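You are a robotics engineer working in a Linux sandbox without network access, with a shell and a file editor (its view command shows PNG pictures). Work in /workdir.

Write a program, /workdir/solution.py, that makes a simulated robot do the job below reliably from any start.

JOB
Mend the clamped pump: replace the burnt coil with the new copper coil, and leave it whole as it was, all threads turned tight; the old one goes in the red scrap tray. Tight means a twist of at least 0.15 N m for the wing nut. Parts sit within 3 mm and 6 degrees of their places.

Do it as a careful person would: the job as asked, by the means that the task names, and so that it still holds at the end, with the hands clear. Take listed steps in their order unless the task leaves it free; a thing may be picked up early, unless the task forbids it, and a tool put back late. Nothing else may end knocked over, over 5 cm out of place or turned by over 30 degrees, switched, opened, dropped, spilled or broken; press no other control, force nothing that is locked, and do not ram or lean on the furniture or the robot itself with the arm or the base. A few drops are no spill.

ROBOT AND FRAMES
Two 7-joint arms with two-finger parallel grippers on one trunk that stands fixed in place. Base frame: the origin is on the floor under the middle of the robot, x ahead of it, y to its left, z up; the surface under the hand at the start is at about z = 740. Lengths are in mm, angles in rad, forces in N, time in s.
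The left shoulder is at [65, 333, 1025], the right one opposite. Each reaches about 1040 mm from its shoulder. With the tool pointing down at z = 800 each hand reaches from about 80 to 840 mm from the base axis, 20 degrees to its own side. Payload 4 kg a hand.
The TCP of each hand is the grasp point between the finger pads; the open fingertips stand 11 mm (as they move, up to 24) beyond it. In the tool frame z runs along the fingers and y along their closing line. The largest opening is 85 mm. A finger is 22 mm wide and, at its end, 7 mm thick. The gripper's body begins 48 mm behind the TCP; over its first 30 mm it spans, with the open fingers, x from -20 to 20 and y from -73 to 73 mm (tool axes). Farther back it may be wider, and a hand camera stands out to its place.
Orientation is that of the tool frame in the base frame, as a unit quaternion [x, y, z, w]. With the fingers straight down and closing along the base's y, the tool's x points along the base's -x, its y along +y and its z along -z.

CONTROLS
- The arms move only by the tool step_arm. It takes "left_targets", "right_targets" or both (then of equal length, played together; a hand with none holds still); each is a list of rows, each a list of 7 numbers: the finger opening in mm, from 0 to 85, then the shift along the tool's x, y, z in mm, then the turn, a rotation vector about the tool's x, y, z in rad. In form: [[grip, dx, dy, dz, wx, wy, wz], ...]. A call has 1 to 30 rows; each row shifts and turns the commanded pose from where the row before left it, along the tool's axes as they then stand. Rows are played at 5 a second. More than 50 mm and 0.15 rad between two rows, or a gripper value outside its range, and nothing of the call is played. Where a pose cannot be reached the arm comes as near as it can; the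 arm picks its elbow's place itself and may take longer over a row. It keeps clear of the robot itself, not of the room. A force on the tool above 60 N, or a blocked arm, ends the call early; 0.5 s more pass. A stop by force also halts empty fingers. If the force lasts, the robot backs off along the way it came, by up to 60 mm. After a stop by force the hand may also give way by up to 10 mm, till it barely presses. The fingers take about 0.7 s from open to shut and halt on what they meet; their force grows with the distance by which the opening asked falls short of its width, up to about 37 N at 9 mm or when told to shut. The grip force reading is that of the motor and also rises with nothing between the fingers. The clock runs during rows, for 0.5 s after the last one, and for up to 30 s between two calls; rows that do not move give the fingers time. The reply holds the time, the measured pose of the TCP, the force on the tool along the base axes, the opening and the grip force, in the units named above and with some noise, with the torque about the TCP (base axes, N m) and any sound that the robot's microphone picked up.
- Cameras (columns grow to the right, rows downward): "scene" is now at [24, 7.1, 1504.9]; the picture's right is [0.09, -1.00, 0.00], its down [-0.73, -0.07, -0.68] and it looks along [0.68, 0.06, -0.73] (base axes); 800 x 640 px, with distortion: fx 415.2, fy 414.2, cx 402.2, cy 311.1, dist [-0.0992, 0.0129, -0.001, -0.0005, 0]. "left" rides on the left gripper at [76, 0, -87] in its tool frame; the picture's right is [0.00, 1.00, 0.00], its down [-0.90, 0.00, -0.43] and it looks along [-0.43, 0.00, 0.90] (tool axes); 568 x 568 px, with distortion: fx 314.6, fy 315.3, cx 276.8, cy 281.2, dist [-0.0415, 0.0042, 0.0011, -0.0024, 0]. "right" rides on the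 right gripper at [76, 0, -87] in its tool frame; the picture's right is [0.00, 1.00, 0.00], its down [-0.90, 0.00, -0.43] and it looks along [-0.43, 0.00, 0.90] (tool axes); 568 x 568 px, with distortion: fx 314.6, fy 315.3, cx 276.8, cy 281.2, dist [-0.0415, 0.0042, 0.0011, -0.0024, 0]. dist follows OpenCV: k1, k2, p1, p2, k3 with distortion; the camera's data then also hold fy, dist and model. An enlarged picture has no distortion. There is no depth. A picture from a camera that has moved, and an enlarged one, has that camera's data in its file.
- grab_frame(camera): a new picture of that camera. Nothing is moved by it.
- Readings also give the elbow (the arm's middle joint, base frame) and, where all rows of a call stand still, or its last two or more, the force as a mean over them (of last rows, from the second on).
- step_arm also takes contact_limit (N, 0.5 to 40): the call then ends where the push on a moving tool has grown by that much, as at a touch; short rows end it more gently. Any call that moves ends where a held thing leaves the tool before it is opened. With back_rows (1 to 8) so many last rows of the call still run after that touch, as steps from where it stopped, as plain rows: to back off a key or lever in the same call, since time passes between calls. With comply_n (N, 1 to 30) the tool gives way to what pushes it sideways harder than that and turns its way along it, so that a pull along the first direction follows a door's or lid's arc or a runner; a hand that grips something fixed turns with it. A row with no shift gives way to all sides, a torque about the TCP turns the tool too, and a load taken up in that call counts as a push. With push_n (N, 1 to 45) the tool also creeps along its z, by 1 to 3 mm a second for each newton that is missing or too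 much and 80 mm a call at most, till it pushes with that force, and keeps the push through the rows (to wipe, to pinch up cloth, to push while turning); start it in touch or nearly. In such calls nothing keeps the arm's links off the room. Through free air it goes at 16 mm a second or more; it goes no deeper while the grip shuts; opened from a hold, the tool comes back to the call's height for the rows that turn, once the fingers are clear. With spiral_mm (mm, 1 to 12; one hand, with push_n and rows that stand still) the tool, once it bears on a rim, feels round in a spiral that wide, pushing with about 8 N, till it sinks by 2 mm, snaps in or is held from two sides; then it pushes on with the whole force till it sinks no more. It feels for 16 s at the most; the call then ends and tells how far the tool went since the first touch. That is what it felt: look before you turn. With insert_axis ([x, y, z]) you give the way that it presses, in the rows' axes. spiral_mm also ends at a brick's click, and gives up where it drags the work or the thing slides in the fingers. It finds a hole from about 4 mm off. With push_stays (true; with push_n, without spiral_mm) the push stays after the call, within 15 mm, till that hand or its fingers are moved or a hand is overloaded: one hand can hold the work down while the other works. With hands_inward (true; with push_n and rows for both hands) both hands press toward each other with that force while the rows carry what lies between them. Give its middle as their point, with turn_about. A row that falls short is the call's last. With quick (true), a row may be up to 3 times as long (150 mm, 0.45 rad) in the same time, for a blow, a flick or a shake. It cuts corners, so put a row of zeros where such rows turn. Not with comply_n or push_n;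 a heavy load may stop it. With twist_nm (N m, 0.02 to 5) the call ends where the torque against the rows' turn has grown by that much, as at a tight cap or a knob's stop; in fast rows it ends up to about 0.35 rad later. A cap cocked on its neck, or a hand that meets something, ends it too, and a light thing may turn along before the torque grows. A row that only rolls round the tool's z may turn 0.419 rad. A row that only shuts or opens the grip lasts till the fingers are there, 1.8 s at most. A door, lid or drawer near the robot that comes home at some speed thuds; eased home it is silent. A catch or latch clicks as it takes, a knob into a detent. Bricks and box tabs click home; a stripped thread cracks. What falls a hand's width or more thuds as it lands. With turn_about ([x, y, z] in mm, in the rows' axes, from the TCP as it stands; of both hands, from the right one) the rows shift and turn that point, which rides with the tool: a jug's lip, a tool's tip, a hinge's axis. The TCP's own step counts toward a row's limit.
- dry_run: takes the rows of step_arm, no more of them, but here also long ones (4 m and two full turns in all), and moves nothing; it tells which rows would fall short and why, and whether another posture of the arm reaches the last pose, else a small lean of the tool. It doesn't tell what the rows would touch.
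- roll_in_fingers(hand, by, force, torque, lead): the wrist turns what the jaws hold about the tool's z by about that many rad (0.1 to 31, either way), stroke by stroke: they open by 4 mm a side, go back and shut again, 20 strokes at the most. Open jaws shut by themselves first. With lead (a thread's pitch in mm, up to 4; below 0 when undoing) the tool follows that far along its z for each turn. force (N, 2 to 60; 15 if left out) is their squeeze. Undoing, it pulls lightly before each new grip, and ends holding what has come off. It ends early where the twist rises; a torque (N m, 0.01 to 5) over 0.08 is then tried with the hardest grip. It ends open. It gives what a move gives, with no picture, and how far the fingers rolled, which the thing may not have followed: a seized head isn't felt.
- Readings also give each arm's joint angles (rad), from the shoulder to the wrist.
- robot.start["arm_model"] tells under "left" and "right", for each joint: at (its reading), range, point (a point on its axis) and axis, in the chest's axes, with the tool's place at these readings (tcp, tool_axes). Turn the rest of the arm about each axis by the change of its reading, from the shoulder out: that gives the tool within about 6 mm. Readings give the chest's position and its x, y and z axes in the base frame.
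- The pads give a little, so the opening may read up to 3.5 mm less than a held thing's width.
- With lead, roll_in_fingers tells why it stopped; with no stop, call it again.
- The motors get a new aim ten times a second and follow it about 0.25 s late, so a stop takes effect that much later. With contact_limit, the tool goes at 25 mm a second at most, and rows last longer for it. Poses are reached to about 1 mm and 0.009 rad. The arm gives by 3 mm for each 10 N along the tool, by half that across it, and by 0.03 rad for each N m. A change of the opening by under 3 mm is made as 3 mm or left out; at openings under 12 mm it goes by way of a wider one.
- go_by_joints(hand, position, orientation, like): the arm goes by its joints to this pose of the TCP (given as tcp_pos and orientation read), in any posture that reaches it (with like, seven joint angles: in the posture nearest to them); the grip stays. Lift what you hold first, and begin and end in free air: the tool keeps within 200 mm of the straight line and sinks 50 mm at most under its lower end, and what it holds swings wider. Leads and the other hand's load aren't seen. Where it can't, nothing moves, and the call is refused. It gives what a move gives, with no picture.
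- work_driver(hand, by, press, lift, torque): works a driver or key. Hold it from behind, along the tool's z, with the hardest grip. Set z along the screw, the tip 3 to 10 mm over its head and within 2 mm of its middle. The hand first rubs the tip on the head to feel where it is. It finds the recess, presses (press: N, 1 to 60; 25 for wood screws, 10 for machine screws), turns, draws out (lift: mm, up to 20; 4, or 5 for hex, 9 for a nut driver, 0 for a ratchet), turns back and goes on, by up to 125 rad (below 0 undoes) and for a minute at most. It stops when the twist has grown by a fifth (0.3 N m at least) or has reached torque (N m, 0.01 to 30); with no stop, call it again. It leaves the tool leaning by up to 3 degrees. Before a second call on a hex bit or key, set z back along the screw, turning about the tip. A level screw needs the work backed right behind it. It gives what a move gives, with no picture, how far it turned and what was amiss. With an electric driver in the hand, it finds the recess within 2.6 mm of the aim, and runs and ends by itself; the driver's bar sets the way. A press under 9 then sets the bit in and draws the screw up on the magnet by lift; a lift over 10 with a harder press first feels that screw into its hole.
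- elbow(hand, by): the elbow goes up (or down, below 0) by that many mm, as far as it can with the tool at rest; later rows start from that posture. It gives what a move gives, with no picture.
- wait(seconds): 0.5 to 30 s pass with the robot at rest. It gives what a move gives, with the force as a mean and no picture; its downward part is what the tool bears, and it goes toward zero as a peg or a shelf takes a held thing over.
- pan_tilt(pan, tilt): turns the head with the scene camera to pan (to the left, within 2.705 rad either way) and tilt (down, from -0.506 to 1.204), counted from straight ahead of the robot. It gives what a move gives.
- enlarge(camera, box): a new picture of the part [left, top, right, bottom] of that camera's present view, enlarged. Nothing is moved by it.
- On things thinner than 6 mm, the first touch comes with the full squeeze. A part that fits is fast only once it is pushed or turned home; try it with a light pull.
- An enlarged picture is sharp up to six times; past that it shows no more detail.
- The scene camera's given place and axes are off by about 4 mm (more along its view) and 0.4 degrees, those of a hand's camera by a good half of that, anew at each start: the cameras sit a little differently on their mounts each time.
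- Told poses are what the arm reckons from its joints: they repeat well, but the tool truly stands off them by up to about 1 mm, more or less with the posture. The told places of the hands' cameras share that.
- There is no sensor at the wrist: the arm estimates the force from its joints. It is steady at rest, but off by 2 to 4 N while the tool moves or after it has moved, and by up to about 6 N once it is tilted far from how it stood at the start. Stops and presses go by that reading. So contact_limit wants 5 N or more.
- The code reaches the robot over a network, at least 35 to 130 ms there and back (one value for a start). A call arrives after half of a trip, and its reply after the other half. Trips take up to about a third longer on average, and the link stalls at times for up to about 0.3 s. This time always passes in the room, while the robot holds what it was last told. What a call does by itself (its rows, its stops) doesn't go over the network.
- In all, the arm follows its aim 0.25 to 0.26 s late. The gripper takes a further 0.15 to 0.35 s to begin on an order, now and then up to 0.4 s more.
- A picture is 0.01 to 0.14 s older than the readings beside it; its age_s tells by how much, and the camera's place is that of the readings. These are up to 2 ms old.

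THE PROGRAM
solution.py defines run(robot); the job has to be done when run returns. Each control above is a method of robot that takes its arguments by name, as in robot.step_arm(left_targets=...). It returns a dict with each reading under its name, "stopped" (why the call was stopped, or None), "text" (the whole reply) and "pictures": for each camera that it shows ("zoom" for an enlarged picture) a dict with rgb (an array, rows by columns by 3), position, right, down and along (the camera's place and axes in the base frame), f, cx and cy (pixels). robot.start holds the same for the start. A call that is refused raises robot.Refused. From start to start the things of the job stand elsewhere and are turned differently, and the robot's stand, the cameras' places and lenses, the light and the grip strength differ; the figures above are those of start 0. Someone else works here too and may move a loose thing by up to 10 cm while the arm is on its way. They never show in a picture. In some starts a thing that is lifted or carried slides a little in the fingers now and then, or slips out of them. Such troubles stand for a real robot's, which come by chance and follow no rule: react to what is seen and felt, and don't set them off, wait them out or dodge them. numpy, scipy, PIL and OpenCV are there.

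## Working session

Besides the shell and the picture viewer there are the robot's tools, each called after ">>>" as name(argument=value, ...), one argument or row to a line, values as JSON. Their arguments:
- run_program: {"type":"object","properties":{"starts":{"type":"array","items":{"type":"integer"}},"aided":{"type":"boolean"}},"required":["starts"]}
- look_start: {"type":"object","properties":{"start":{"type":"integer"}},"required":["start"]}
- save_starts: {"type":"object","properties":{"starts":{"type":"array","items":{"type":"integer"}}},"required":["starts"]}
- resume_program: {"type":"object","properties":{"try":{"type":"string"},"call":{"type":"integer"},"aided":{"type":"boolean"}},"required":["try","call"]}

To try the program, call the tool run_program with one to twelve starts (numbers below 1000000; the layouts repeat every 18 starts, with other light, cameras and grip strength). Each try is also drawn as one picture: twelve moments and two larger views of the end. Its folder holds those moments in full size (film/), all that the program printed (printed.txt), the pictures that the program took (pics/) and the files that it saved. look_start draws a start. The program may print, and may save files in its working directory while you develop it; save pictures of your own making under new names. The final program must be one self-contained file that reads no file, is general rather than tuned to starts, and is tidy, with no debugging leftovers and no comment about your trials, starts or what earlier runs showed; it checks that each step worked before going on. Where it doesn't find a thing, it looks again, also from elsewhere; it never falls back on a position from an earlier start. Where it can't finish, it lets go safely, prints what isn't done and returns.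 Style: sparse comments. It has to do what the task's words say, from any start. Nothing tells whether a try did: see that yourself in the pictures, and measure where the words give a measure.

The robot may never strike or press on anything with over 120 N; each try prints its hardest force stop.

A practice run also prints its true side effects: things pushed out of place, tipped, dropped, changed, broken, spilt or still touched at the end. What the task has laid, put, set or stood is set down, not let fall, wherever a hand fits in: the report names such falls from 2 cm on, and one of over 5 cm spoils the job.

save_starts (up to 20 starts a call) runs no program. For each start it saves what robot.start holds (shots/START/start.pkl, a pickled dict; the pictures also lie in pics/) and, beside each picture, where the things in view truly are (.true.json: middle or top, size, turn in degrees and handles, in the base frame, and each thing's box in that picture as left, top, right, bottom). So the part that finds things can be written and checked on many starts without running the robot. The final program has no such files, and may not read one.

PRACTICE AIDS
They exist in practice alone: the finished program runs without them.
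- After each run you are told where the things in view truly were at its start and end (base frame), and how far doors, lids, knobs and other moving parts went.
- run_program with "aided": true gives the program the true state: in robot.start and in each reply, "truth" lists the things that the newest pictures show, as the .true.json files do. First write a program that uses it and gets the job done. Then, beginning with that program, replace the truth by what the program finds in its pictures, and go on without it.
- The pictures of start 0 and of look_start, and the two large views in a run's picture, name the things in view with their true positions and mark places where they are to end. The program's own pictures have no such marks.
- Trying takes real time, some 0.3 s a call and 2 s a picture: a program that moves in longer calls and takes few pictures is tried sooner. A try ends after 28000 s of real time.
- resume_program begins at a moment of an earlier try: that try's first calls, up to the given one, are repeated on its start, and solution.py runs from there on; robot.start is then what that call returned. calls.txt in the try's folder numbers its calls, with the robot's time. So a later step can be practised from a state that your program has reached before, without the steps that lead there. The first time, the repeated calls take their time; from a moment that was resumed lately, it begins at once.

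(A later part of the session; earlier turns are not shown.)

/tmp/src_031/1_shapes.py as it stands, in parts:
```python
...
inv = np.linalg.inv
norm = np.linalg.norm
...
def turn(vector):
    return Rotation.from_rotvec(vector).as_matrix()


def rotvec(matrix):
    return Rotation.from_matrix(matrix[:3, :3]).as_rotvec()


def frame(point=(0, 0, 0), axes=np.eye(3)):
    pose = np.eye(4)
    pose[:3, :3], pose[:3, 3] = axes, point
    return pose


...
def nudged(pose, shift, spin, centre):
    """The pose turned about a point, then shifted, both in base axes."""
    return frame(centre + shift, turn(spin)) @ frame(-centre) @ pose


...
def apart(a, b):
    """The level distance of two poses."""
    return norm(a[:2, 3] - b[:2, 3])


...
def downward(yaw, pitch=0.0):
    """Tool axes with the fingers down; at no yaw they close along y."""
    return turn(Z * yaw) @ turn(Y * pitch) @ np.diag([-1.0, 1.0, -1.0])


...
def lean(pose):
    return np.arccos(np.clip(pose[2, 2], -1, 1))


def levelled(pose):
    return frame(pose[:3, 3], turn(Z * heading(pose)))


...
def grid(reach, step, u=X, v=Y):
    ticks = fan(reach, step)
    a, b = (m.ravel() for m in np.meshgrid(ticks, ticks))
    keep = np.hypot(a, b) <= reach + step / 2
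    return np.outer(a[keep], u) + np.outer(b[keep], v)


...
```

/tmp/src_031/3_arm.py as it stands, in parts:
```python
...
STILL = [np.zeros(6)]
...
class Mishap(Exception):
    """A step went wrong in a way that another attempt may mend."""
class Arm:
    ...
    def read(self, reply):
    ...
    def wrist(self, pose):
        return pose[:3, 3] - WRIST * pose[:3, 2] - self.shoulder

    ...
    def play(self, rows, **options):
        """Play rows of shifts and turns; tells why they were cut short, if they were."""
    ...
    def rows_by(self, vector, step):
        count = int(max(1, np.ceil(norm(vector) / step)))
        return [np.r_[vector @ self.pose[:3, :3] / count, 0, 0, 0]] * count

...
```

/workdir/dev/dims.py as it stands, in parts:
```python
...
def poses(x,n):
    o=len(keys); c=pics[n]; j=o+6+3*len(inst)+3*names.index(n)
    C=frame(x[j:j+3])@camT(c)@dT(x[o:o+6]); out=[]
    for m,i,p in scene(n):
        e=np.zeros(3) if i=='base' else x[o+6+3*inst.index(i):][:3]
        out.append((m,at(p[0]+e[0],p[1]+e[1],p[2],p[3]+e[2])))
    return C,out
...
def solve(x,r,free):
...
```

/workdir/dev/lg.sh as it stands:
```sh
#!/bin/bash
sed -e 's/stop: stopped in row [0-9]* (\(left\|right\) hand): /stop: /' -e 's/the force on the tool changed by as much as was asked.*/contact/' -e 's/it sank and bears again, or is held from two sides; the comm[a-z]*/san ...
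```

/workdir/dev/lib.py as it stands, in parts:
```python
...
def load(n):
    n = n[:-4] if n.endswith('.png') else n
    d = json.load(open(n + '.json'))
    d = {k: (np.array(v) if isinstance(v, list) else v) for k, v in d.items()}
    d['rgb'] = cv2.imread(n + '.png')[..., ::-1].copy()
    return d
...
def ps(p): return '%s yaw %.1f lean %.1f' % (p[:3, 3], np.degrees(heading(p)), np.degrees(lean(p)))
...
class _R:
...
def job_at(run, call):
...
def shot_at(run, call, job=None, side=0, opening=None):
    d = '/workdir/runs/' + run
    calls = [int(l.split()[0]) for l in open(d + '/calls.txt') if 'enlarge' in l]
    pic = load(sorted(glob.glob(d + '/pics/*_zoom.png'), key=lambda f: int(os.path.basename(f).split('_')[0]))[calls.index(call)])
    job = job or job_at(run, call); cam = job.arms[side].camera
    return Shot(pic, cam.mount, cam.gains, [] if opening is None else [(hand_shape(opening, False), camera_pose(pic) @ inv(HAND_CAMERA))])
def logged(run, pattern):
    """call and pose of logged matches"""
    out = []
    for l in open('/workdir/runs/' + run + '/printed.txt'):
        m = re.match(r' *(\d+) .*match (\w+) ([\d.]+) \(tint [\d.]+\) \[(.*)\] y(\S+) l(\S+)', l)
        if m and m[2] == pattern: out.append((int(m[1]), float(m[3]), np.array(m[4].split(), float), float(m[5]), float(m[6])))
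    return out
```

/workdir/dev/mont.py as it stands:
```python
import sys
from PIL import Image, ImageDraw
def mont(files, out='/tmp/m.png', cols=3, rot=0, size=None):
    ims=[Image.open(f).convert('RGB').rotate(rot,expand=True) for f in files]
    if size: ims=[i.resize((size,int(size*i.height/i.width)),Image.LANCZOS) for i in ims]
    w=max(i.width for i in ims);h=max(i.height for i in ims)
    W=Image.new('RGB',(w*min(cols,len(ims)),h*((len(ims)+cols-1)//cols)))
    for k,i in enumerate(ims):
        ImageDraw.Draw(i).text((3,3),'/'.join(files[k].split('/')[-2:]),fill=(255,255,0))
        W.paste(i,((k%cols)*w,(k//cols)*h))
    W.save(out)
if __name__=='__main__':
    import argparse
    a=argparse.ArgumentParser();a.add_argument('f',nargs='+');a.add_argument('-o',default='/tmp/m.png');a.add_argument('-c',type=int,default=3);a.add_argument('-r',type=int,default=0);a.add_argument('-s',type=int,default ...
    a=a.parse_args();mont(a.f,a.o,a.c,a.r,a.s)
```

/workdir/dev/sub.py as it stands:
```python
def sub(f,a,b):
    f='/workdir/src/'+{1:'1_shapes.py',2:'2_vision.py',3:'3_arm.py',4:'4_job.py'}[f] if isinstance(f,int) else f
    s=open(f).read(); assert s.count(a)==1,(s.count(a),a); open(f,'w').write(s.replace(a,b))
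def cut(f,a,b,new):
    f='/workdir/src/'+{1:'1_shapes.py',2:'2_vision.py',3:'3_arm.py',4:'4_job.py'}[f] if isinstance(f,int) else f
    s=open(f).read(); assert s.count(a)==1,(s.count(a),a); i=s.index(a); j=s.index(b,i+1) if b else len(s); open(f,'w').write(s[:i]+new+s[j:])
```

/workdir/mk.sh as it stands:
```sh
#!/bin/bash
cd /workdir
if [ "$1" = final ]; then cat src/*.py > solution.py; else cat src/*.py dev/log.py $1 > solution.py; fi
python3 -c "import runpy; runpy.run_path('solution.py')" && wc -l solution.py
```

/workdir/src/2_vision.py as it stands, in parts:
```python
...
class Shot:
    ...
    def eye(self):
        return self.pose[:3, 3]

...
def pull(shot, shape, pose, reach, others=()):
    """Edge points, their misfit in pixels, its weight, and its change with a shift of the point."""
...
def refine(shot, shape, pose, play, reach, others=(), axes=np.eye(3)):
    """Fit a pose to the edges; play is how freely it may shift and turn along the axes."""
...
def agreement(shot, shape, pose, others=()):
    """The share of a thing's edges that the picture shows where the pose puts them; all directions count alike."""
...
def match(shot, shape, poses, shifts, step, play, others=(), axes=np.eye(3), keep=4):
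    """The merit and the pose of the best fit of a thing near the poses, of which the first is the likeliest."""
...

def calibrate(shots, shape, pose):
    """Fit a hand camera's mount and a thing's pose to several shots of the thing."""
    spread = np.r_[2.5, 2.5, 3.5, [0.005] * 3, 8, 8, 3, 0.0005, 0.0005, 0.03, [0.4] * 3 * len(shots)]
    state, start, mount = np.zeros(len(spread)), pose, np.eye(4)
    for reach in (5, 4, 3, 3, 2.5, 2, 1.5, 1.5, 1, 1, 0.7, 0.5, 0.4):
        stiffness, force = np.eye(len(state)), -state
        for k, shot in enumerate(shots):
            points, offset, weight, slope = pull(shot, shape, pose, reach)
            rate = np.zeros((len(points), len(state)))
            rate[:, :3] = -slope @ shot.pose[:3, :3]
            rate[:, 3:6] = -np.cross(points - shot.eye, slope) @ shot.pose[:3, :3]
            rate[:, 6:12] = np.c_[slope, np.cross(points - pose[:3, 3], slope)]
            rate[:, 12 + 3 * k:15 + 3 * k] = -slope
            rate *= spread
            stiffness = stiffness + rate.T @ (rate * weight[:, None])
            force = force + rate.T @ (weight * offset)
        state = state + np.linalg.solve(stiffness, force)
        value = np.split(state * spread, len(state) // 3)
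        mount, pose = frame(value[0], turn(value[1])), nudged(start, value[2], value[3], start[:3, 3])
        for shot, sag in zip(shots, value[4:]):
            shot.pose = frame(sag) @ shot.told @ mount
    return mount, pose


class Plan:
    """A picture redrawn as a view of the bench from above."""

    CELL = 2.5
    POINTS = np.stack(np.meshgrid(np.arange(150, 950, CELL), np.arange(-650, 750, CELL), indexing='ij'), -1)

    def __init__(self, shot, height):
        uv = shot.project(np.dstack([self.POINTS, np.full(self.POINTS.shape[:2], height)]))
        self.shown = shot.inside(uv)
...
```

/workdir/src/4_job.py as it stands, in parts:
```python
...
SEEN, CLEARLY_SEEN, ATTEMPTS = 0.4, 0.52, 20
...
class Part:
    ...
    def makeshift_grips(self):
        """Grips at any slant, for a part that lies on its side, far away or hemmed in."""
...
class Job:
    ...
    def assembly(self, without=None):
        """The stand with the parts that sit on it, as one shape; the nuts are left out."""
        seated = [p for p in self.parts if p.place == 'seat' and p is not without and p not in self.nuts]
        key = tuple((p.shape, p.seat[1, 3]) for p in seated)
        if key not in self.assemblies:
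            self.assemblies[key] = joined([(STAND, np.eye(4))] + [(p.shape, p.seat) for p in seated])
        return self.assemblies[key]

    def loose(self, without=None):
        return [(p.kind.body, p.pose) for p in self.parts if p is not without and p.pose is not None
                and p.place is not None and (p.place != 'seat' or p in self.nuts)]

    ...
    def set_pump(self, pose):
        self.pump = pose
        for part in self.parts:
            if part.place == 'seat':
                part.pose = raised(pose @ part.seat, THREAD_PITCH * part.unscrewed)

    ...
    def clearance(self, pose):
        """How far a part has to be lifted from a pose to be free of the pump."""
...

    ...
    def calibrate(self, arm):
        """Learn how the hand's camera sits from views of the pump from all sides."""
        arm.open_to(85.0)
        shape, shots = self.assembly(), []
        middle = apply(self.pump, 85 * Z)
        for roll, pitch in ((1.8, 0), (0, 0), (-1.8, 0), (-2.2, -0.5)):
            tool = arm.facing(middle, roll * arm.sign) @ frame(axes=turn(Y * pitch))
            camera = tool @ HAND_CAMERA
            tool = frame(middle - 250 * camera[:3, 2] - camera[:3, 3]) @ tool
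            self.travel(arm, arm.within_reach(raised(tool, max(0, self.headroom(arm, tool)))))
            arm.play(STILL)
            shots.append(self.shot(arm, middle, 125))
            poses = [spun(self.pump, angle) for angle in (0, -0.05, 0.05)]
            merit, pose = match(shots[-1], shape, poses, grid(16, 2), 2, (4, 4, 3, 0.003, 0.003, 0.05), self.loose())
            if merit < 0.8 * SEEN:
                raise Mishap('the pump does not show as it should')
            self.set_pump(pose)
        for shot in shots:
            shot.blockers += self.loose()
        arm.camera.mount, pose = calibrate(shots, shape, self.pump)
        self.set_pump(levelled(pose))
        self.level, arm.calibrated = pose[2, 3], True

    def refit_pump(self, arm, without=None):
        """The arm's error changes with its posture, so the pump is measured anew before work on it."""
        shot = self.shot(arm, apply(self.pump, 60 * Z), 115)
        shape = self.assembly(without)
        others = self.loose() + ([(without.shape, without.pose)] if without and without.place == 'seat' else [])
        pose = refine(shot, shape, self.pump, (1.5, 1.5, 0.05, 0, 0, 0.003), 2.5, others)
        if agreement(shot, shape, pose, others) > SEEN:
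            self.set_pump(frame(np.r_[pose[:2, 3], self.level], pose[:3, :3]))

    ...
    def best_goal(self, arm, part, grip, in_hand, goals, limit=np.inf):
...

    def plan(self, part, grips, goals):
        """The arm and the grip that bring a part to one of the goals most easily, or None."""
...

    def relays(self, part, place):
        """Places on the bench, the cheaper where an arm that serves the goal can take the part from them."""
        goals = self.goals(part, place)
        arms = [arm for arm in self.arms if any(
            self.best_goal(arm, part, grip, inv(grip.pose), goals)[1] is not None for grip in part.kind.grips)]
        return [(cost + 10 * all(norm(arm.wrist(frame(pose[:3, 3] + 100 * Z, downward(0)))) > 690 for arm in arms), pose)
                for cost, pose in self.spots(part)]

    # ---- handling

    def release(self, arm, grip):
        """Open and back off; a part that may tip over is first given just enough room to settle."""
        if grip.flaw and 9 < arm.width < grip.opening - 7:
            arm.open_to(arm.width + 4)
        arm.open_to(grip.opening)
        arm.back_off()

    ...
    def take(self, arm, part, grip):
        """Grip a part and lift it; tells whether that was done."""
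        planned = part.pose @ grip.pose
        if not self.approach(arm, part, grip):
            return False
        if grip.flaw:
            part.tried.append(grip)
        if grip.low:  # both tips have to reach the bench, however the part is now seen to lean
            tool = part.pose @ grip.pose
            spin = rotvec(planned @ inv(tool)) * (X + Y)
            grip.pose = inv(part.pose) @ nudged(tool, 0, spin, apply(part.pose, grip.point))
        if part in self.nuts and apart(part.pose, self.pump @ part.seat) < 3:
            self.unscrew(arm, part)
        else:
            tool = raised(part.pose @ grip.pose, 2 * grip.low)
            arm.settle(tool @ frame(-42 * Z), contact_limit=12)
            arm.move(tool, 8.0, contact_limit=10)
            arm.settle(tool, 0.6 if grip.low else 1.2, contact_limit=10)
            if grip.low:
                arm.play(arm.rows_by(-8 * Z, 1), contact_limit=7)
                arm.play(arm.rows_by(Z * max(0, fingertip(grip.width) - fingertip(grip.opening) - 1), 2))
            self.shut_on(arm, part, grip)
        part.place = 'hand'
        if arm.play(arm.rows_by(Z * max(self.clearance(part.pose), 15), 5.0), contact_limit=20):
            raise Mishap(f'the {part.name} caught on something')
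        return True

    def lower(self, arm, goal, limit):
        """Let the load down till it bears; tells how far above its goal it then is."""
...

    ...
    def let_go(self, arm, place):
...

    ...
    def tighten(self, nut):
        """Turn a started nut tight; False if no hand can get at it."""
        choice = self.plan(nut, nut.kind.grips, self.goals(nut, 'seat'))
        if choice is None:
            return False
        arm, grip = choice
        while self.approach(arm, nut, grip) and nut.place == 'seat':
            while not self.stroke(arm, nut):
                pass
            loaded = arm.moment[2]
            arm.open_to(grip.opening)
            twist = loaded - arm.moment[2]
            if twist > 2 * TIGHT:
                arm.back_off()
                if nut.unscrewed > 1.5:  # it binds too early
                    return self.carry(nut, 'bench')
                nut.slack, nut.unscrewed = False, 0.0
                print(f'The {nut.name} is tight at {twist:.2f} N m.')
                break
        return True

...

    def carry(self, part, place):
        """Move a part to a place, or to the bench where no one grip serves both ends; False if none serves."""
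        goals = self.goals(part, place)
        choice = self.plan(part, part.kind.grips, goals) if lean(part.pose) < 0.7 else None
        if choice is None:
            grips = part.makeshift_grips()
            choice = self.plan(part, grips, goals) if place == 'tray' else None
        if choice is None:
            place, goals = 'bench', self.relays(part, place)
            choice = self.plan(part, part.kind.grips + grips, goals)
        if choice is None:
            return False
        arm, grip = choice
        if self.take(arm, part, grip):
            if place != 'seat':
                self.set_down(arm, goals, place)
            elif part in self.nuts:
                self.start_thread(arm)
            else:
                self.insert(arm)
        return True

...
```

```bash
cd /workdir && dev/lg.sh 032 start45 | grep 'refit_pump\|calibrate\|match BRIDGE' | cut -c1-150 | head -24; for s in 36 37 38 39 40 41 42 43 44 46 47; do echo $s $(dev/lg.sh 032 start$s | grep 'refit_pump' | sed 's/.*\[\(.*\)\].*/\1/' | awk '{printf "%.0f,%.0f ", $1, $2}'); done; python3 dev/mont.py runs/032_start45/v0268.jpg runs/032_start45/v0272.jpg runs/032_start45/v0275.jpg -c 3 -s 560 -o /tmp/m.png
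```

```text
 24 45.5 calibrate left -> [668.3 97.1 740. ] y0.1 l0.0 [ 0.7 0.6 -4. ] [0.9 0.1 0.3]
 27 52.8 refit_pump left right wing nut -> [668.3 97.1 740. ] y0.1 l0.0
 126 233.3 refit_pump left left wing nut -> [668.3 97.1 740. ] y0.1 l0.0
 230 421.9 refit_pump left cover -> [668.3 97.1 740. ] y0.1 l0.0
 249 451.0 refit_pump left rotor housing -> [668.3 97.1 740. ] y0.1 l0.0
 267 480.8 refit_pump left terminal bridge -> [668.3 97.1 740. ] y0.1 l0.0
 268 480.8 match BRIDGE 0.21 (tint 0.81) [667.1 97.1 802. ] y0.0 l0.1
 271 484.1 refit_pump left -> [668.3 97.1 740. ] y0.1 l0.0
 272 484.1 match BRIDGE 0.65 (tint 0.89) [667.6 100.3 803.4] y0.1 l3.0
 275 495.5 match BRIDGE 0.45 (tint 0.82) [667.3 99.8 803.6] y-0.2 l3.5
 285 512.6 match BRIDGE 0.81 (tint 0.86) [597. 280.6 777.1] y0.0 l3.3
 290 520.0 match BRIDGE 0.87 (tint 0.85) [597.3 276.9 740. ] y0.2 l0.0
 297 534.9 refit_pump left burnt coil -> [667.7 98.2 740. ] y0.0 l0.0
 345 607.9 refit_pump left -> [667. 100.5 740. ] y-0.0 l0.0
 355 626.3 refit_pump left new coil -> [667.2 100.9 740. ] y-0.0 l0.0
 360 632.4 match BRIDGE 0.87 (tint 0.83) [597.3 276.9 739.9] y0.2 l0.0
 369 645.5 match BRIDGE 0.79 (tint 0.86) [666.4 101.5 894.7] y0.2 l0.8
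 370 645.5 refit_pump left -> [667. 101. 740.] y-0.0 l0.0
 379 659.3 refit_pump left terminal bridge -> [667. 101. 740.] y-0.0 l0.0
 380 659.3 match BRIDGE 0.82 (tint 0.97) [667.5 101.7 801.7] y-0.3 l0.1
 393 678.1 refit_pump left -> [667.4 101.3 740. ] y-0.1 l0.0
 399 690.0 refit_pump left rotor housing -> [667.3 101.5 740. ] y-0.0 l0.0
 403 691.7 refit_pump left seal ring -> [667.6 101.1 740. ] y-0.0 l0.0
 416 711.3 refit_pump left -> [666.1 98.8 740. ] y-0.1 l0.0
36 668,199 668,199 667,199 667,199 667,199 667,199 667,199 667,199 667,199 667,199 667,199 667,199 667,199 667,199 668,199 668,199 668,199 667,199 668,199
37 668,200 668,200 667,200 668,201 668,201 668,201 668,200 668,200 667,201 668,201 668,201 668,201 668,201 668,200 668,200 668,200 667,201 668,200 668,201
38 670,98 670,98 667,98 667,98 667,98 667,98
39 669,100 669,100 669,100 669,100 669,100 669,100 669,100 669,100 669,100 669,100 669,100 669,100 669,100 669,100 669,100 669,100 669,101 669,100 669,100 669,100
40 668,100 668,100 667,100 668,100 668,100 667,100 667,100 667,100 667,100 668,100 668,100 668,100 668,100 668,100 668,100 668,100 668,101 668,100 668,100
41 617,-51 618,-51 618,-50 618,-51 617,-51 617,-50 617,-51 617,-50 618,-51 617,-51 618,-50 618,-51 618,-50 618,-50 617,-51 618,-50 618,-50 618,-50 618,-50
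42 668,100 668,100 668,101 668,101 668,101 668,100 668,101 668,101 668,101 668,100 668,101 668,101 668,100 668,100 668,101 668,101 668,101 668,101 668,101
43 617,51 617,51 617,51 617,50 617,50 617,50 617,50 617,50 616,50 617,51 617,51 617,51 617,50 617,51 616,51 616,50 617,50 617,50 617,50
44 619,150 618,150 618,150 618,150 618,150 618,150 618,150 618,150 618,150 618,150 618,150 618,150 618,150 619,150 619,150 619,150 619,150 618,150 619,150
46 667,99 667,99 667,99 667,99 667,99 667,99
47 618,150 618,150 618,150 618,150 617,151 618,150 618,150 618,150 618,150 618,150 618,150 618,150 618,150 618,150 618,150 618,150 618,150 618,150 618,150
```

View /tmp/m.png

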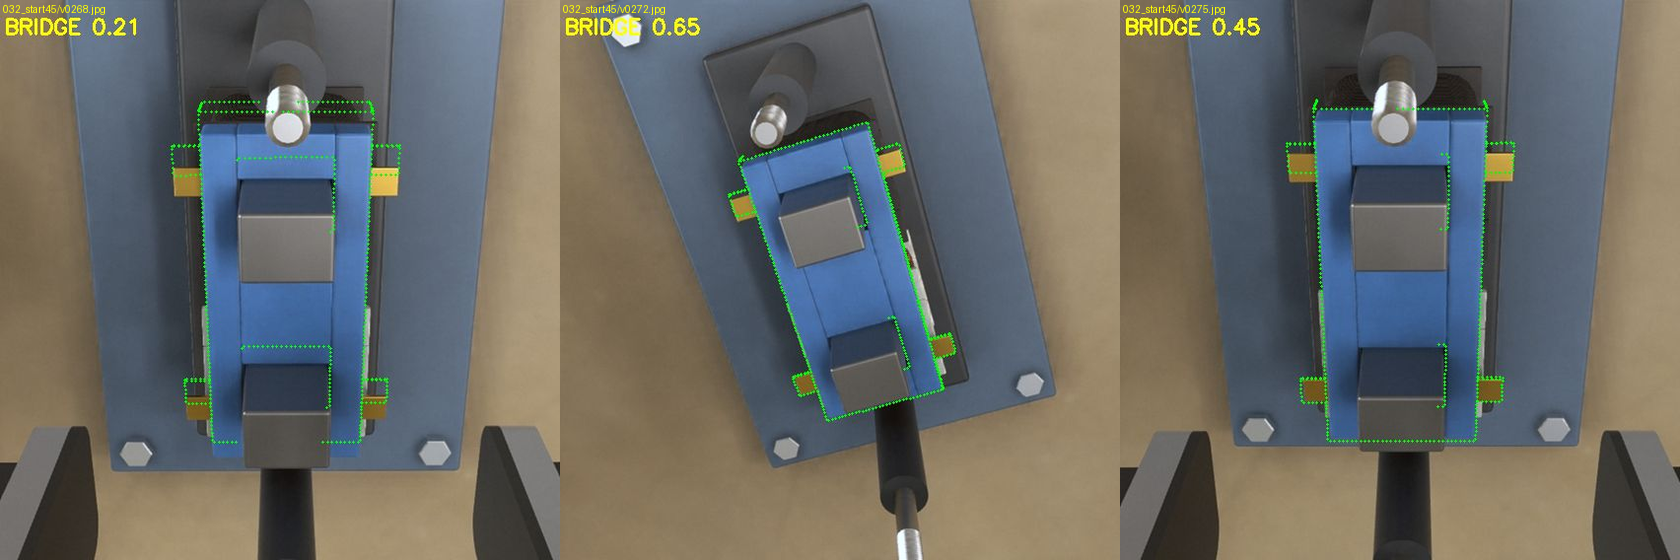

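```bash
cd /workdir && for s in 45 38 46 39; do dev/lg.sh 032 start$s | head -24 | grep 'PUMP\|calib' | cut -c1-150; done; grep enlarge runs/032_start45/calls.txt | head -14; ls runs/032_start45/v00[012]*.jpg; cat runs/032_start45/pics/000_left.json
```

```text
 4 17.1 match PUMP 0.78 (tint 0.95) [676.3 98.3 741.1] y-0.2 l0.1
 15 32.9 match PUMP 0.73 (tint 0.94) [669.9 102.2 736.1] y0.2 l0.1
 18 37.6 match PUMP 0.76 (tint 0.95) [664.8 100.8 735.6] y0.0 l0.1
 21 42.1 match PUMP 0.76 (tint 0.90) [666.9 96. 735.6] y-0.0 l0.1
 24 45.5 match PUMP 0.76 (tint 0.93) [668.8 94. 737.8] y0.1 l0.0
 24 45.5 calibrate left -> [668.3 97.1 740. ] y0.1 l0.0 [ 0.7 0.6 -4. ] [0.9 0.1 0.3]
 4 17.2 match PUMP 0.80 (tint 0.95) [667.5 103.1 739. ] y0.1 l0.2
 15 32.7 match PUMP 0.77 (tint 0.94) [665.3 100.7 743.5] y-0.2 l0.2
 18 37.1 match PUMP 0.74 (tint 0.95) [668.5 95.9 743.7] y-0.4 l0.1
 21 41.7 match PUMP 0.78 (tint 0.92) [672.1 99.9 743.8] y-0.2 l0.1
 24 46.4 match PUMP 0.78 (tint 0.95) [671.2 102.3 743.1] y0.0 l0.2
 24 46.4 calibrate left -> [670. 100.1 740.1] y-0.0 l0.0 [-2. -1.4 3.2] [ 0.8 0.8 -1.2]
 4 16.9 match PUMP 0.76 (tint 0.93) [663.3 102.3 739.6] y-0.0 l0.1
 14 32.0 match PUMP 0.77 (tint 0.92) [664.5 100.5 738.7] y0.2 l0.3
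 17 36.4 match PUMP 0.78 (tint 0.92) [665.7 96.2 738.6] y0.1 l0.1
 20 40.8 match PUMP 0.74 (tint 0.90) [669.7 98. 738.4] y-0.1 l0.1
 23 44.2 match PUMP 0.80 (tint 0.90) [669.5 98.2 738.7] y0.1 l0.2
 23 44.2 calibrate left -> [666.8 98.8 740.3] y-0.1 l0.0 [-2.2 -0.2 -2. ] [-3.3 -1.8 1.7]
 4 17.3 match PUMP 0.75 (tint 0.88) [665.5 100.6 743. ] y0.3 l0.1
 15 32.7 match PUMP 0.75 (tint 0.94) [668.8 102.5 739.4] y0.2 l0.2
 18 37.1 match PUMP 0.75 (tint 0.96) [666.7 99. 739.3] y0.0 l0.1
 21 41.4 match PUMP 0.79 (tint 0.95) [670. 98. 739.2] y-0.0 l0.0
 24 44.7 match PUMP 0.76 (tint 0.95) [671. 98.1 740. ] y0.1 l0.1
 24 44.7 calibrate left -> [668.9 99.7 740. ] y0.1 l0.0 [-1.9 -0.1 -1.2] [5. 1.2 0.4]
3 17.2 s enlarge
4 17.4 s enlarge
5 19.1 s enlarge
6 19.3 s enlarge
7 19.8 s enlarge
8 20.7 s enlarge
9 21.2 s enlarge
10 22.2 s enlarge
15 33.0 s enlarge
18 37.7 s enlarge
21 42.3 s enlarge
24 45.6 s enlarge
27 52.9 s enlarge
28 53.2 s enlarge
runs/032_start45/v0004.jpg
runs/032_start45/v0007.jpg
runs/032_start45/v0009.jpg
runs/032_start45/v0010.jpg
runs/032_start45/v0015.jpg
runs/032_start45/v0018.jpg
runs/032_start45/v0021.jpg
runs/032_start45/v0024.jpg
runs/032_start45/v0028.jpg
{"position": [311.8, 246.3, 1212.2], "right": [0.001, 1.0, -0.0011], "down": [0.9021, -0.0005, 0.4316], "along": [0.4316, -0.0014, -0.9021], "f": 314.6, "cx": 276.8, "cy": 281.2, "fy": 315.3, "dist": [-0.0415, 0.0042, 0.0011, -0.0024, 0], "model": "radial", "age_s": 0.04}
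```

```bash
cd /workdir && cat > /tmp/e.py <<'EOF'
exec(open('/workdir/dev/sub.py').read())
cut(2, 'def calibrate(shots, shape, pose):', 'class Plan:', '''def calibrate(shots, shape, poses):
    """Fit a hand camera's mount and a thing's pose to several shots, each with a pose that suits it alone."""
    spread = np.r_[2.5, 2.5, 3.5, [0.005] * 3, 8, 8, 3, 0.0005, 0.0005, 0.03, [0.4] * 3 * len(shots)]
    places = np.array(poses)[:, :3, 3]
    start = frame(places.mean(0), levelled(poses[0])[:3, :3])
    state = np.r_[np.zeros(12), (start[:3, 3] - places).ravel()] / spread
    for reach in (2, 2, 3, 3, 2.5, 2, 1.5, 1.5, 1, 1, 0.7, 0.5, 0.4, 0.4):
        value = np.split(state * spread, len(state) // 3)
        mount, pose = frame(value[0], turn(value[1])), nudged(start, value[2], value[3], start[:3, 3])
        stiffness, force = np.eye(len(state)), -state
        for k, shot in enumerate(shots):
            shot.pose = frame(value[4 + k]) @ shot.told @ mount
            points, offset, weight, slope = pull(shot, shape, pose, reach)
            rate = np.zeros((len(points), len(state)))
            rate[:, :3] = -slope @ shot.pose[:3, :3]
            rate[:, 3:6] = -np.cross(points - shot.eye, slope) @ shot.pose[:3, :3]
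            rate[:, 6:12] = np.c_[slope, np.cross(points - pose[:3, 3], slope)]
            rate[:, 12 + 3 * k:15 + 3 * k] = -slope
            rate *= spread
            stiffness = stiffness + rate.T @ (rate * weight[:, None])
            force = force + rate.T @ (weight * offset)
        state = state + np.linalg.solve(stiffness, force)
    return mount, pose


''')
sub(4, "shape, shots = self.assembly(), []", "shape, shots, fits = self.assembly(), [], []")
sub(4, '''                raise Mishap('the pump does not show as it should')
            self.set_pump(pose)
        for shot in shots:
            shot.blockers += self.loose()
        arm.camera.mount, pose = calibrate(shots, shape, self.pump)
''', '''                raise Mishap('the pump does not show as it should')
            self.set_pump(pose)
            shots[-1].blockers += self.loose()
            fits.append(pose)
        arm.camera.mount, pose = calibrate(shots, shape, fits)
''')
EOF
cat dev/sub.py; python3 /tmp/e.py; grep -n "def calibrate" -A28 src/2_vision.py | tail -12
cat > /tmp/cal.py <<'EOF'
exec(open('/workdir/dev/lib.py').read())
from multiprocessing import Pool
def one(run):
    d = '/workdir/runs/' + run
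    txt = open(d + '/printed.txt').read().split('\n')
    k = next(i for i, l in enumerate(txt) if 'calibrate' in l)
    side = 0 if 'calibrate left' in txt[k] else 1
    L = logged(run, 'PUMP'); n = int(txt[k].split()[0]); L = [l for l in L if l[0] <= n][-4:]
    job = Job(_R(pickle.load(open(d + '/start.pkl', 'rb'))))
    shots, fits = [], []
    for c, m, p, y, l in L:
        s = shot_at(run, c, job, side, 85); job.set_pump(frame(p, turn(Z * np.radians(y))))
        m, pose = match(s, job.assembly(), [job.pump], grid(2, 2), 2, (4, 4, 3, 0.003, 0.003, 0.05), job.loose())
        job.set_pump(pose); s.blockers += job.loose(); shots.append(s); fits.append(pose)
    mount, pose = calibrate(shots, job.assembly(), fits)
    sag = np.array([(s.pose @ inv(s.told @ mount))[:3, 3] for s in shots])
    return '%s %s %s %s agree %s sag %.1f\n     was %s' % (run, ps(pose), mount[:3, 3], rotvec(mount) * 1000, np.array([agreement(s, job.assembly(), pose) for s in shots]), np.abs(sag).max(), txt[k][20:].strip())
if __name__ == '__main__':
    with Pool(2) as p:
        for r in p.map(one, sorted(os.path.basename(d) for d in glob.glob('runs/032_*'))): print(r)
EOF
python3 /tmp/cal.py
```

```text
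def sub(f,a,b):
    f='/workdir/src/'+{1:'1_shapes.py',2:'2_vision.py',3:'3_arm.py',4:'4_job.py'}[f] if isinstance(f,int) else f
    s=open(f).read(); assert s.count(a)==1,(s.count(a),a); open(f,'w').write(s.replace(a,b))
def cut(f,a,b,new):
    f='/workdir/src/'+{1:'1_shapes.py',2:'2_vision.py',3:'3_arm.py',4:'4_job.py'}[f] if isinstance(f,int) else f
    s=open(f).read(); assert s.count(a)==1,(s.count(a),a); i=s.index(a); j=s.index(b,i+1) if b else len(s); open(f,'w').write(s[:i]+new+s[j:])
232-            rate[:, 12 + 3 * k:15 + 3 * k] = -slope
233-            rate *= spread
234-            stiffness = stiffness + rate.T @ (rate * weight[:, None])
235-            force = force + rate.T @ (weight * offset)
236-        state = state + np.linalg.solve(stiffness, force)
237-    return mount, pose
238-
239-
240-class Plan:
241-    """A picture redrawn as a view of the bench from above."""
242-
243-    CELL = 2.5
032_start36 [667.4  198.92 740.69] yaw -0.2 lean 0.0 [ 0.5  -0.81  0.7 ] [0.6  0.49 0.63] agree [0.8  0.8  0.81 0.8 ] sag 0.2
     was rate left -> [667.3 198.9 740.8] y-0.1 l0.0 [ 0.4 -0.8  0.7] [ 0.5  0.9 -0.7]
032_start37 [667.73 200.48 741.79] yaw -0.1 lean 0.0 [ 0.74 -2.22 -0.18] [-0.32  2.06 -1.21] agree [0.77 0.75 0.81 0.78] sag 0.3
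     was rate left -> [667.7 200.6 741.8] y-0.1 l0.0 [ 0.9 -2.2 -0.2] [-0.2  1.4 -0.6]
032_start38 [668.47  99.36 741.66] yaw -0.0 lean 0.0 [-3.19  0.35  2.43] [ 1.01 -0.4  -2.62] agree [0.79 0.73 0.8  0.78] sag 0.1
     was rate left -> [670.  100.1 740.1] y-0.0 l0.0 [-2.  -1.4  3.2] [ 0.8  0.8 -1.2]
032_start39 [668.85  99.8  740.  ] yaw 0.0 lean 0.0 [-1.86 -0.14 -1.25] [4.76 0.99 0.53] agree [0.73 0.75 0.74 0.78] sag 0.1
     was rate left -> [668.9  99.7 740. ] y0.1 l0.0 [-1.9 -0.1 -1.2] [5.  1.2 0.4]
032_start40 [667.58 100.26 740.76] yaw 0.0 lean 0.0 [ 0.27  0.09 -1.93] [0.11 0.54 2.28] agree [0.74 0.73 0.78 0.76] sag 0.2
     was rate left -> [667.4 100.2 740.8] y0.1 l0.0 [ 0.1  0.1 -2. ] [0.3 1.1 0.7]
032_start41 [617.52 -50.51 739.  ] yaw -0.1 lean 0.0 [-0.78 -0.72 -2.41] [-0.7   1.5   0.92] agree [0.77 0.81 0.75 0.75] sag 0.3
     was rate right -> [617.6 -50.4 738.9] y0.0 l0.0 [-0.9 -0.6 -2.3] [ 0.1  2.1 -0.5]
032_start42 [668.12 100.36 740.53] yaw -0.0 lean 0.0 [-1.76 -1.07 -2.65] [ 1.42  1.34 -1.47] agree [0.73 0.72 0.79 0.74] sag 0.1
     was rate left -> [668.2 100.3 740.7] y-0.1 l0.0 [-1.7 -1.  -2.7] [ 1.3  1.3 -0.6]
032_start43 [616.86  50.21 740.46] yaw 0.0 lean 0.0 [ 2.61  1.12 -2.25] [ 3.22 -2.19  1.02] agree [0.66 0.66 0.74 0.73] sag 0.2
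     was rate left -> [616.8  50.2 740.5] y0.1 l0.0 [ 2.6  1.2 -2.3] [ 3.4 -2.   0.8]
032_start44 [618.27 150.34 740.41] yaw 0.1 lean 0.0 [ 1.85  1.38 -1.13] [ 0.89 -0.14 -4.66] agree [0.73 0.75 0.76 0.75] sag 0.2
     was rate left -> [618.6 150.3 740.2] y-0.1 l0.0 [ 2.2  1.5 -0.9] [ 1.7 -1.5 -1.2]
032_start45 [667.69  99.26 739.66] yaw 0.0 lean 0.0 [ 0.45 -1.23 -4.99] [ 0.8  -0.62  0.7 ] agree [0.74 0.75 0.77 0.76] sag 0.2
     was rate left -> [668.3  97.1 740. ] y0.1 l0.0 [ 0.7  0.6 -4. ] [0.9 0.1 0.3]
032_start46 [666.96  98.83 740.26] yaw -0.3 lean 0.0 [-1.86 -0.17 -1.94] [-3.02 -3.38  5.23] agree [0.75 0.77 0.77 0.79] sag 0.2
     was rate left -> [666.8  98.8 740.3] y-0.1 l0.0 [-2.2 -0.2 -2. ] [-3.3 -1.8  1.7]
032_start47 [617.61 149.81 740.44] yaw -0.2 lean 0.0 [ 1.4  -0.04 -2.44] [-1.73  1.91  2.34] agree [0.74 0.77 0.77 0.8 ] sag 0.2
     was rate left -> [617.4 149.8 740.5] y-0.1 l0.0 [ 1.2  0.  -2.5] [-1.7  2.6 -0.3]
```

```bash
cd /workdir && sed -i 's/8, 8, 3, 0.0005, 0.0005, 0.03/8, 8, 3, 0.002, 0.002, 0.03/' src/2_vision.py && python3 /tmp/cal.py | grep -v was
```

```text
032_start36 [667.34 198.9  740.74] yaw -0.1 lean 0.0 [ 0.44 -0.79  0.68] [ 0.54  0.68 -0.08] agree [0.81 0.81 0.81 0.8 ] sag 0.2
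032_start37 [667.76 200.5  741.76] yaw -0.1 lean 0.0 [ 0.79 -2.24 -0.18] [-0.36  1.87 -0.74] agree [0.78 0.75 0.81 0.78] sag 0.2
032_start38 [668.58  99.35 741.63] yaw -0.0 lean 0.1 [-3.18  0.32  2.42] [ 0.99 -0.45 -2.04] agree [0.79 0.74 0.8  0.77] sag 0.1
032_start39 [668.93  99.81 740.  ] yaw 0.0 lean 0.1 [-1.79 -0.17 -1.25] [4.65 0.71 1.42] agree [0.74 0.75 0.75 0.77] sag 0.1
032_start40 [667.6  100.25 740.75] yaw -0.0 lean 0.0 [ 0.3   0.07 -1.93] [0.04 0.42 2.61] agree [0.75 0.74 0.78 0.75] sag 0.2
032_start41 [617.6  -50.45 738.85] yaw -0.0 lean 0.1 [-0.88 -0.66 -2.29] [-0.08  1.88  0.03] agree [0.79 0.81 0.72 0.75] sag 0.3
032_start42 [668.23 100.33 740.5 ] yaw -0.1 lean 0.1 [-1.7  -1.12 -2.65] [ 1.29  1.12 -0.56] agree [0.75 0.72 0.79 0.75] sag 0.1
032_start43 [616.81  50.28 740.49] yaw 0.1 lean 0.1 [ 2.62  1.1  -2.31] [ 3.06 -2.24  0.6 ] agree [0.68 0.65 0.76 0.72] sag 0.2
032_start44 [618.34 150.33 740.35] yaw 0.0 lean 0.1 [ 1.91  1.43 -1.06] [ 1.25 -0.39 -3.85] agree [0.74 0.75 0.75 0.76] sag 0.2
032_start45 [667.75  99.26 739.64] yaw 0.0 lean 0.0 [ 0.46 -1.22 -4.98] [ 0.85 -0.62  1.15] agree [0.74 0.74 0.76 0.76] sag 0.2
032_start46 [666.85  98.8  740.24] yaw -0.2 lean 0.1 [-2.08 -0.22 -1.95] [-3.11 -2.49  3.38] agree [0.76 0.77 0.76 0.79] sag 0.2
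032_start47 [617.58 149.81 740.46] yaw -0.2 lean 0.0 [ 1.37 -0.03 -2.45] [-1.73  2.03  1.82] agree [0.73 0.77 0.77 0.8 ] sag 0.2
```

```bash
cd /workdir && cat > /tmp/e.py <<'EOF'
exec(open('/workdir/dev/sub.py').read())
sub(4, '''        pose = refine(shot, shape, self.pump, (1.5, 1.5, 0.05, 0, 0, 0.003), 2.5, others)
        if agreement(shot, shape, pose, others) > SEEN:
''', '''        merit, pose = match(shot, shape, [self.pump], grid(4, 1), 1.5, (1.5, 1.5, 0.05, 0, 0, 0.003), others, keep=1)
        if merit > SEEN:
''')
cut(4, '    def relays(self, part, place):', '    # ---- handling', '''    def ways(self, part, place):
        """Grips and goals to try, the best first; where no one grip serves both ends, the way leads by the bench."""
        goals, usual = self.goals(part, place), part.kind.grips if lean(part.pose) < 0.7 else []
        yield usual, place, goals
        arms = [arm for arm in self.arms if any(
            self.best_goal(arm, part, grip, inv(grip.pose), goals)[1] is not None for grip in part.kind.grips)]
        spots = self.spots(part)
        relays = [(cost, pose) for cost, pose in spots
                  if any(norm(arm.wrist(frame(pose[:3, 3] + 100 * Z, downward(0)))) < 690 for arm in arms)]
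        yield usual, 'bench', relays
        makeshift = part.makeshift_grips()
        if place == 'tray':
            yield makeshift, place, goals
        yield part.kind.grips + makeshift, 'bench', relays
        yield part.kind.grips + makeshift, 'bench', spots

''')
cut(4, '    def carry(self, part, place):', '        arm, grip = choice\n        if self.take', '''    def carry(self, part, place):
        """Move a part to a place, or a stage nearer to it; False if no hand can."""
        for grips, place, goals in self.ways(part, place):
            choice = self.plan(part, grips, goals)
            if choice:
                break
        else:
            return False
''')
sub(4, '''        part.place = 'hand'
        if arm.play(arm.rows_by(Z * max(self.clearance(part.pose), 15), 5.0), contact_limit=20):
            raise Mishap(f'the {part.name} caught on something')
''', '''        part.place, start = 'hand', part.pose
        if arm.play(arm.rows_by(Z * max(self.clearance(start), 15), 5.0), contact_limit=20):
            arm.play(STILL)
            self.lower(arm, start, 6)
            self.let_go(arm, None)
            raise Mishap(f'the {part.name} caught on something')
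''')
EOF
python3 /tmp/e.py; cat > /tmp/p.py <<'EOF'
exec(open('/workdir/dev/lib.py').read())
for run, call in (('032_start38', 275), ('032_start46', 283), ('032_start45', 293)):
    job = job_at(run, call); part = job.burnt
    t = time.time()
    for grips, place, goals in job.ways(part, 'tray'):
        c = job.plan(part, grips, goals)
        print(run, len(grips), place, len(goals), c and (c[0].side, c[1].width, c[1].flaw), '%.1f' % (time.time() - t))
        if c: break
EOF
python3 /tmp/p.py
```

```text
032_start38 20 tray 108 None 0.1
032_start38 20 bench 128 ('left', 38, 0.0) 0.4
032_start46 20 tray 108 None 0.1
032_start46 20 bench 128 ('left', 38, 0.0) 0.5
032_start45 20 tray 108 None 0.1
032_start45 20 bench 128 ('left', 38, 0.0) 0.5
```

```bash
cd /workdir && cat > /tmp/e.py <<'EOF'
exec(open('/workdir/dev/sub.py').read())
sub(4, '''        relays = [(cost, pose) for cost, pose in spots
                  if any(''', '''        relays = [(cost, pose) for cost, pose in spots if apart(pose, part.pose) > 30
                  and any(''')
EOF
python3 /tmp/e.py; ./mk.sh
```

```text
1799 solution.py
```

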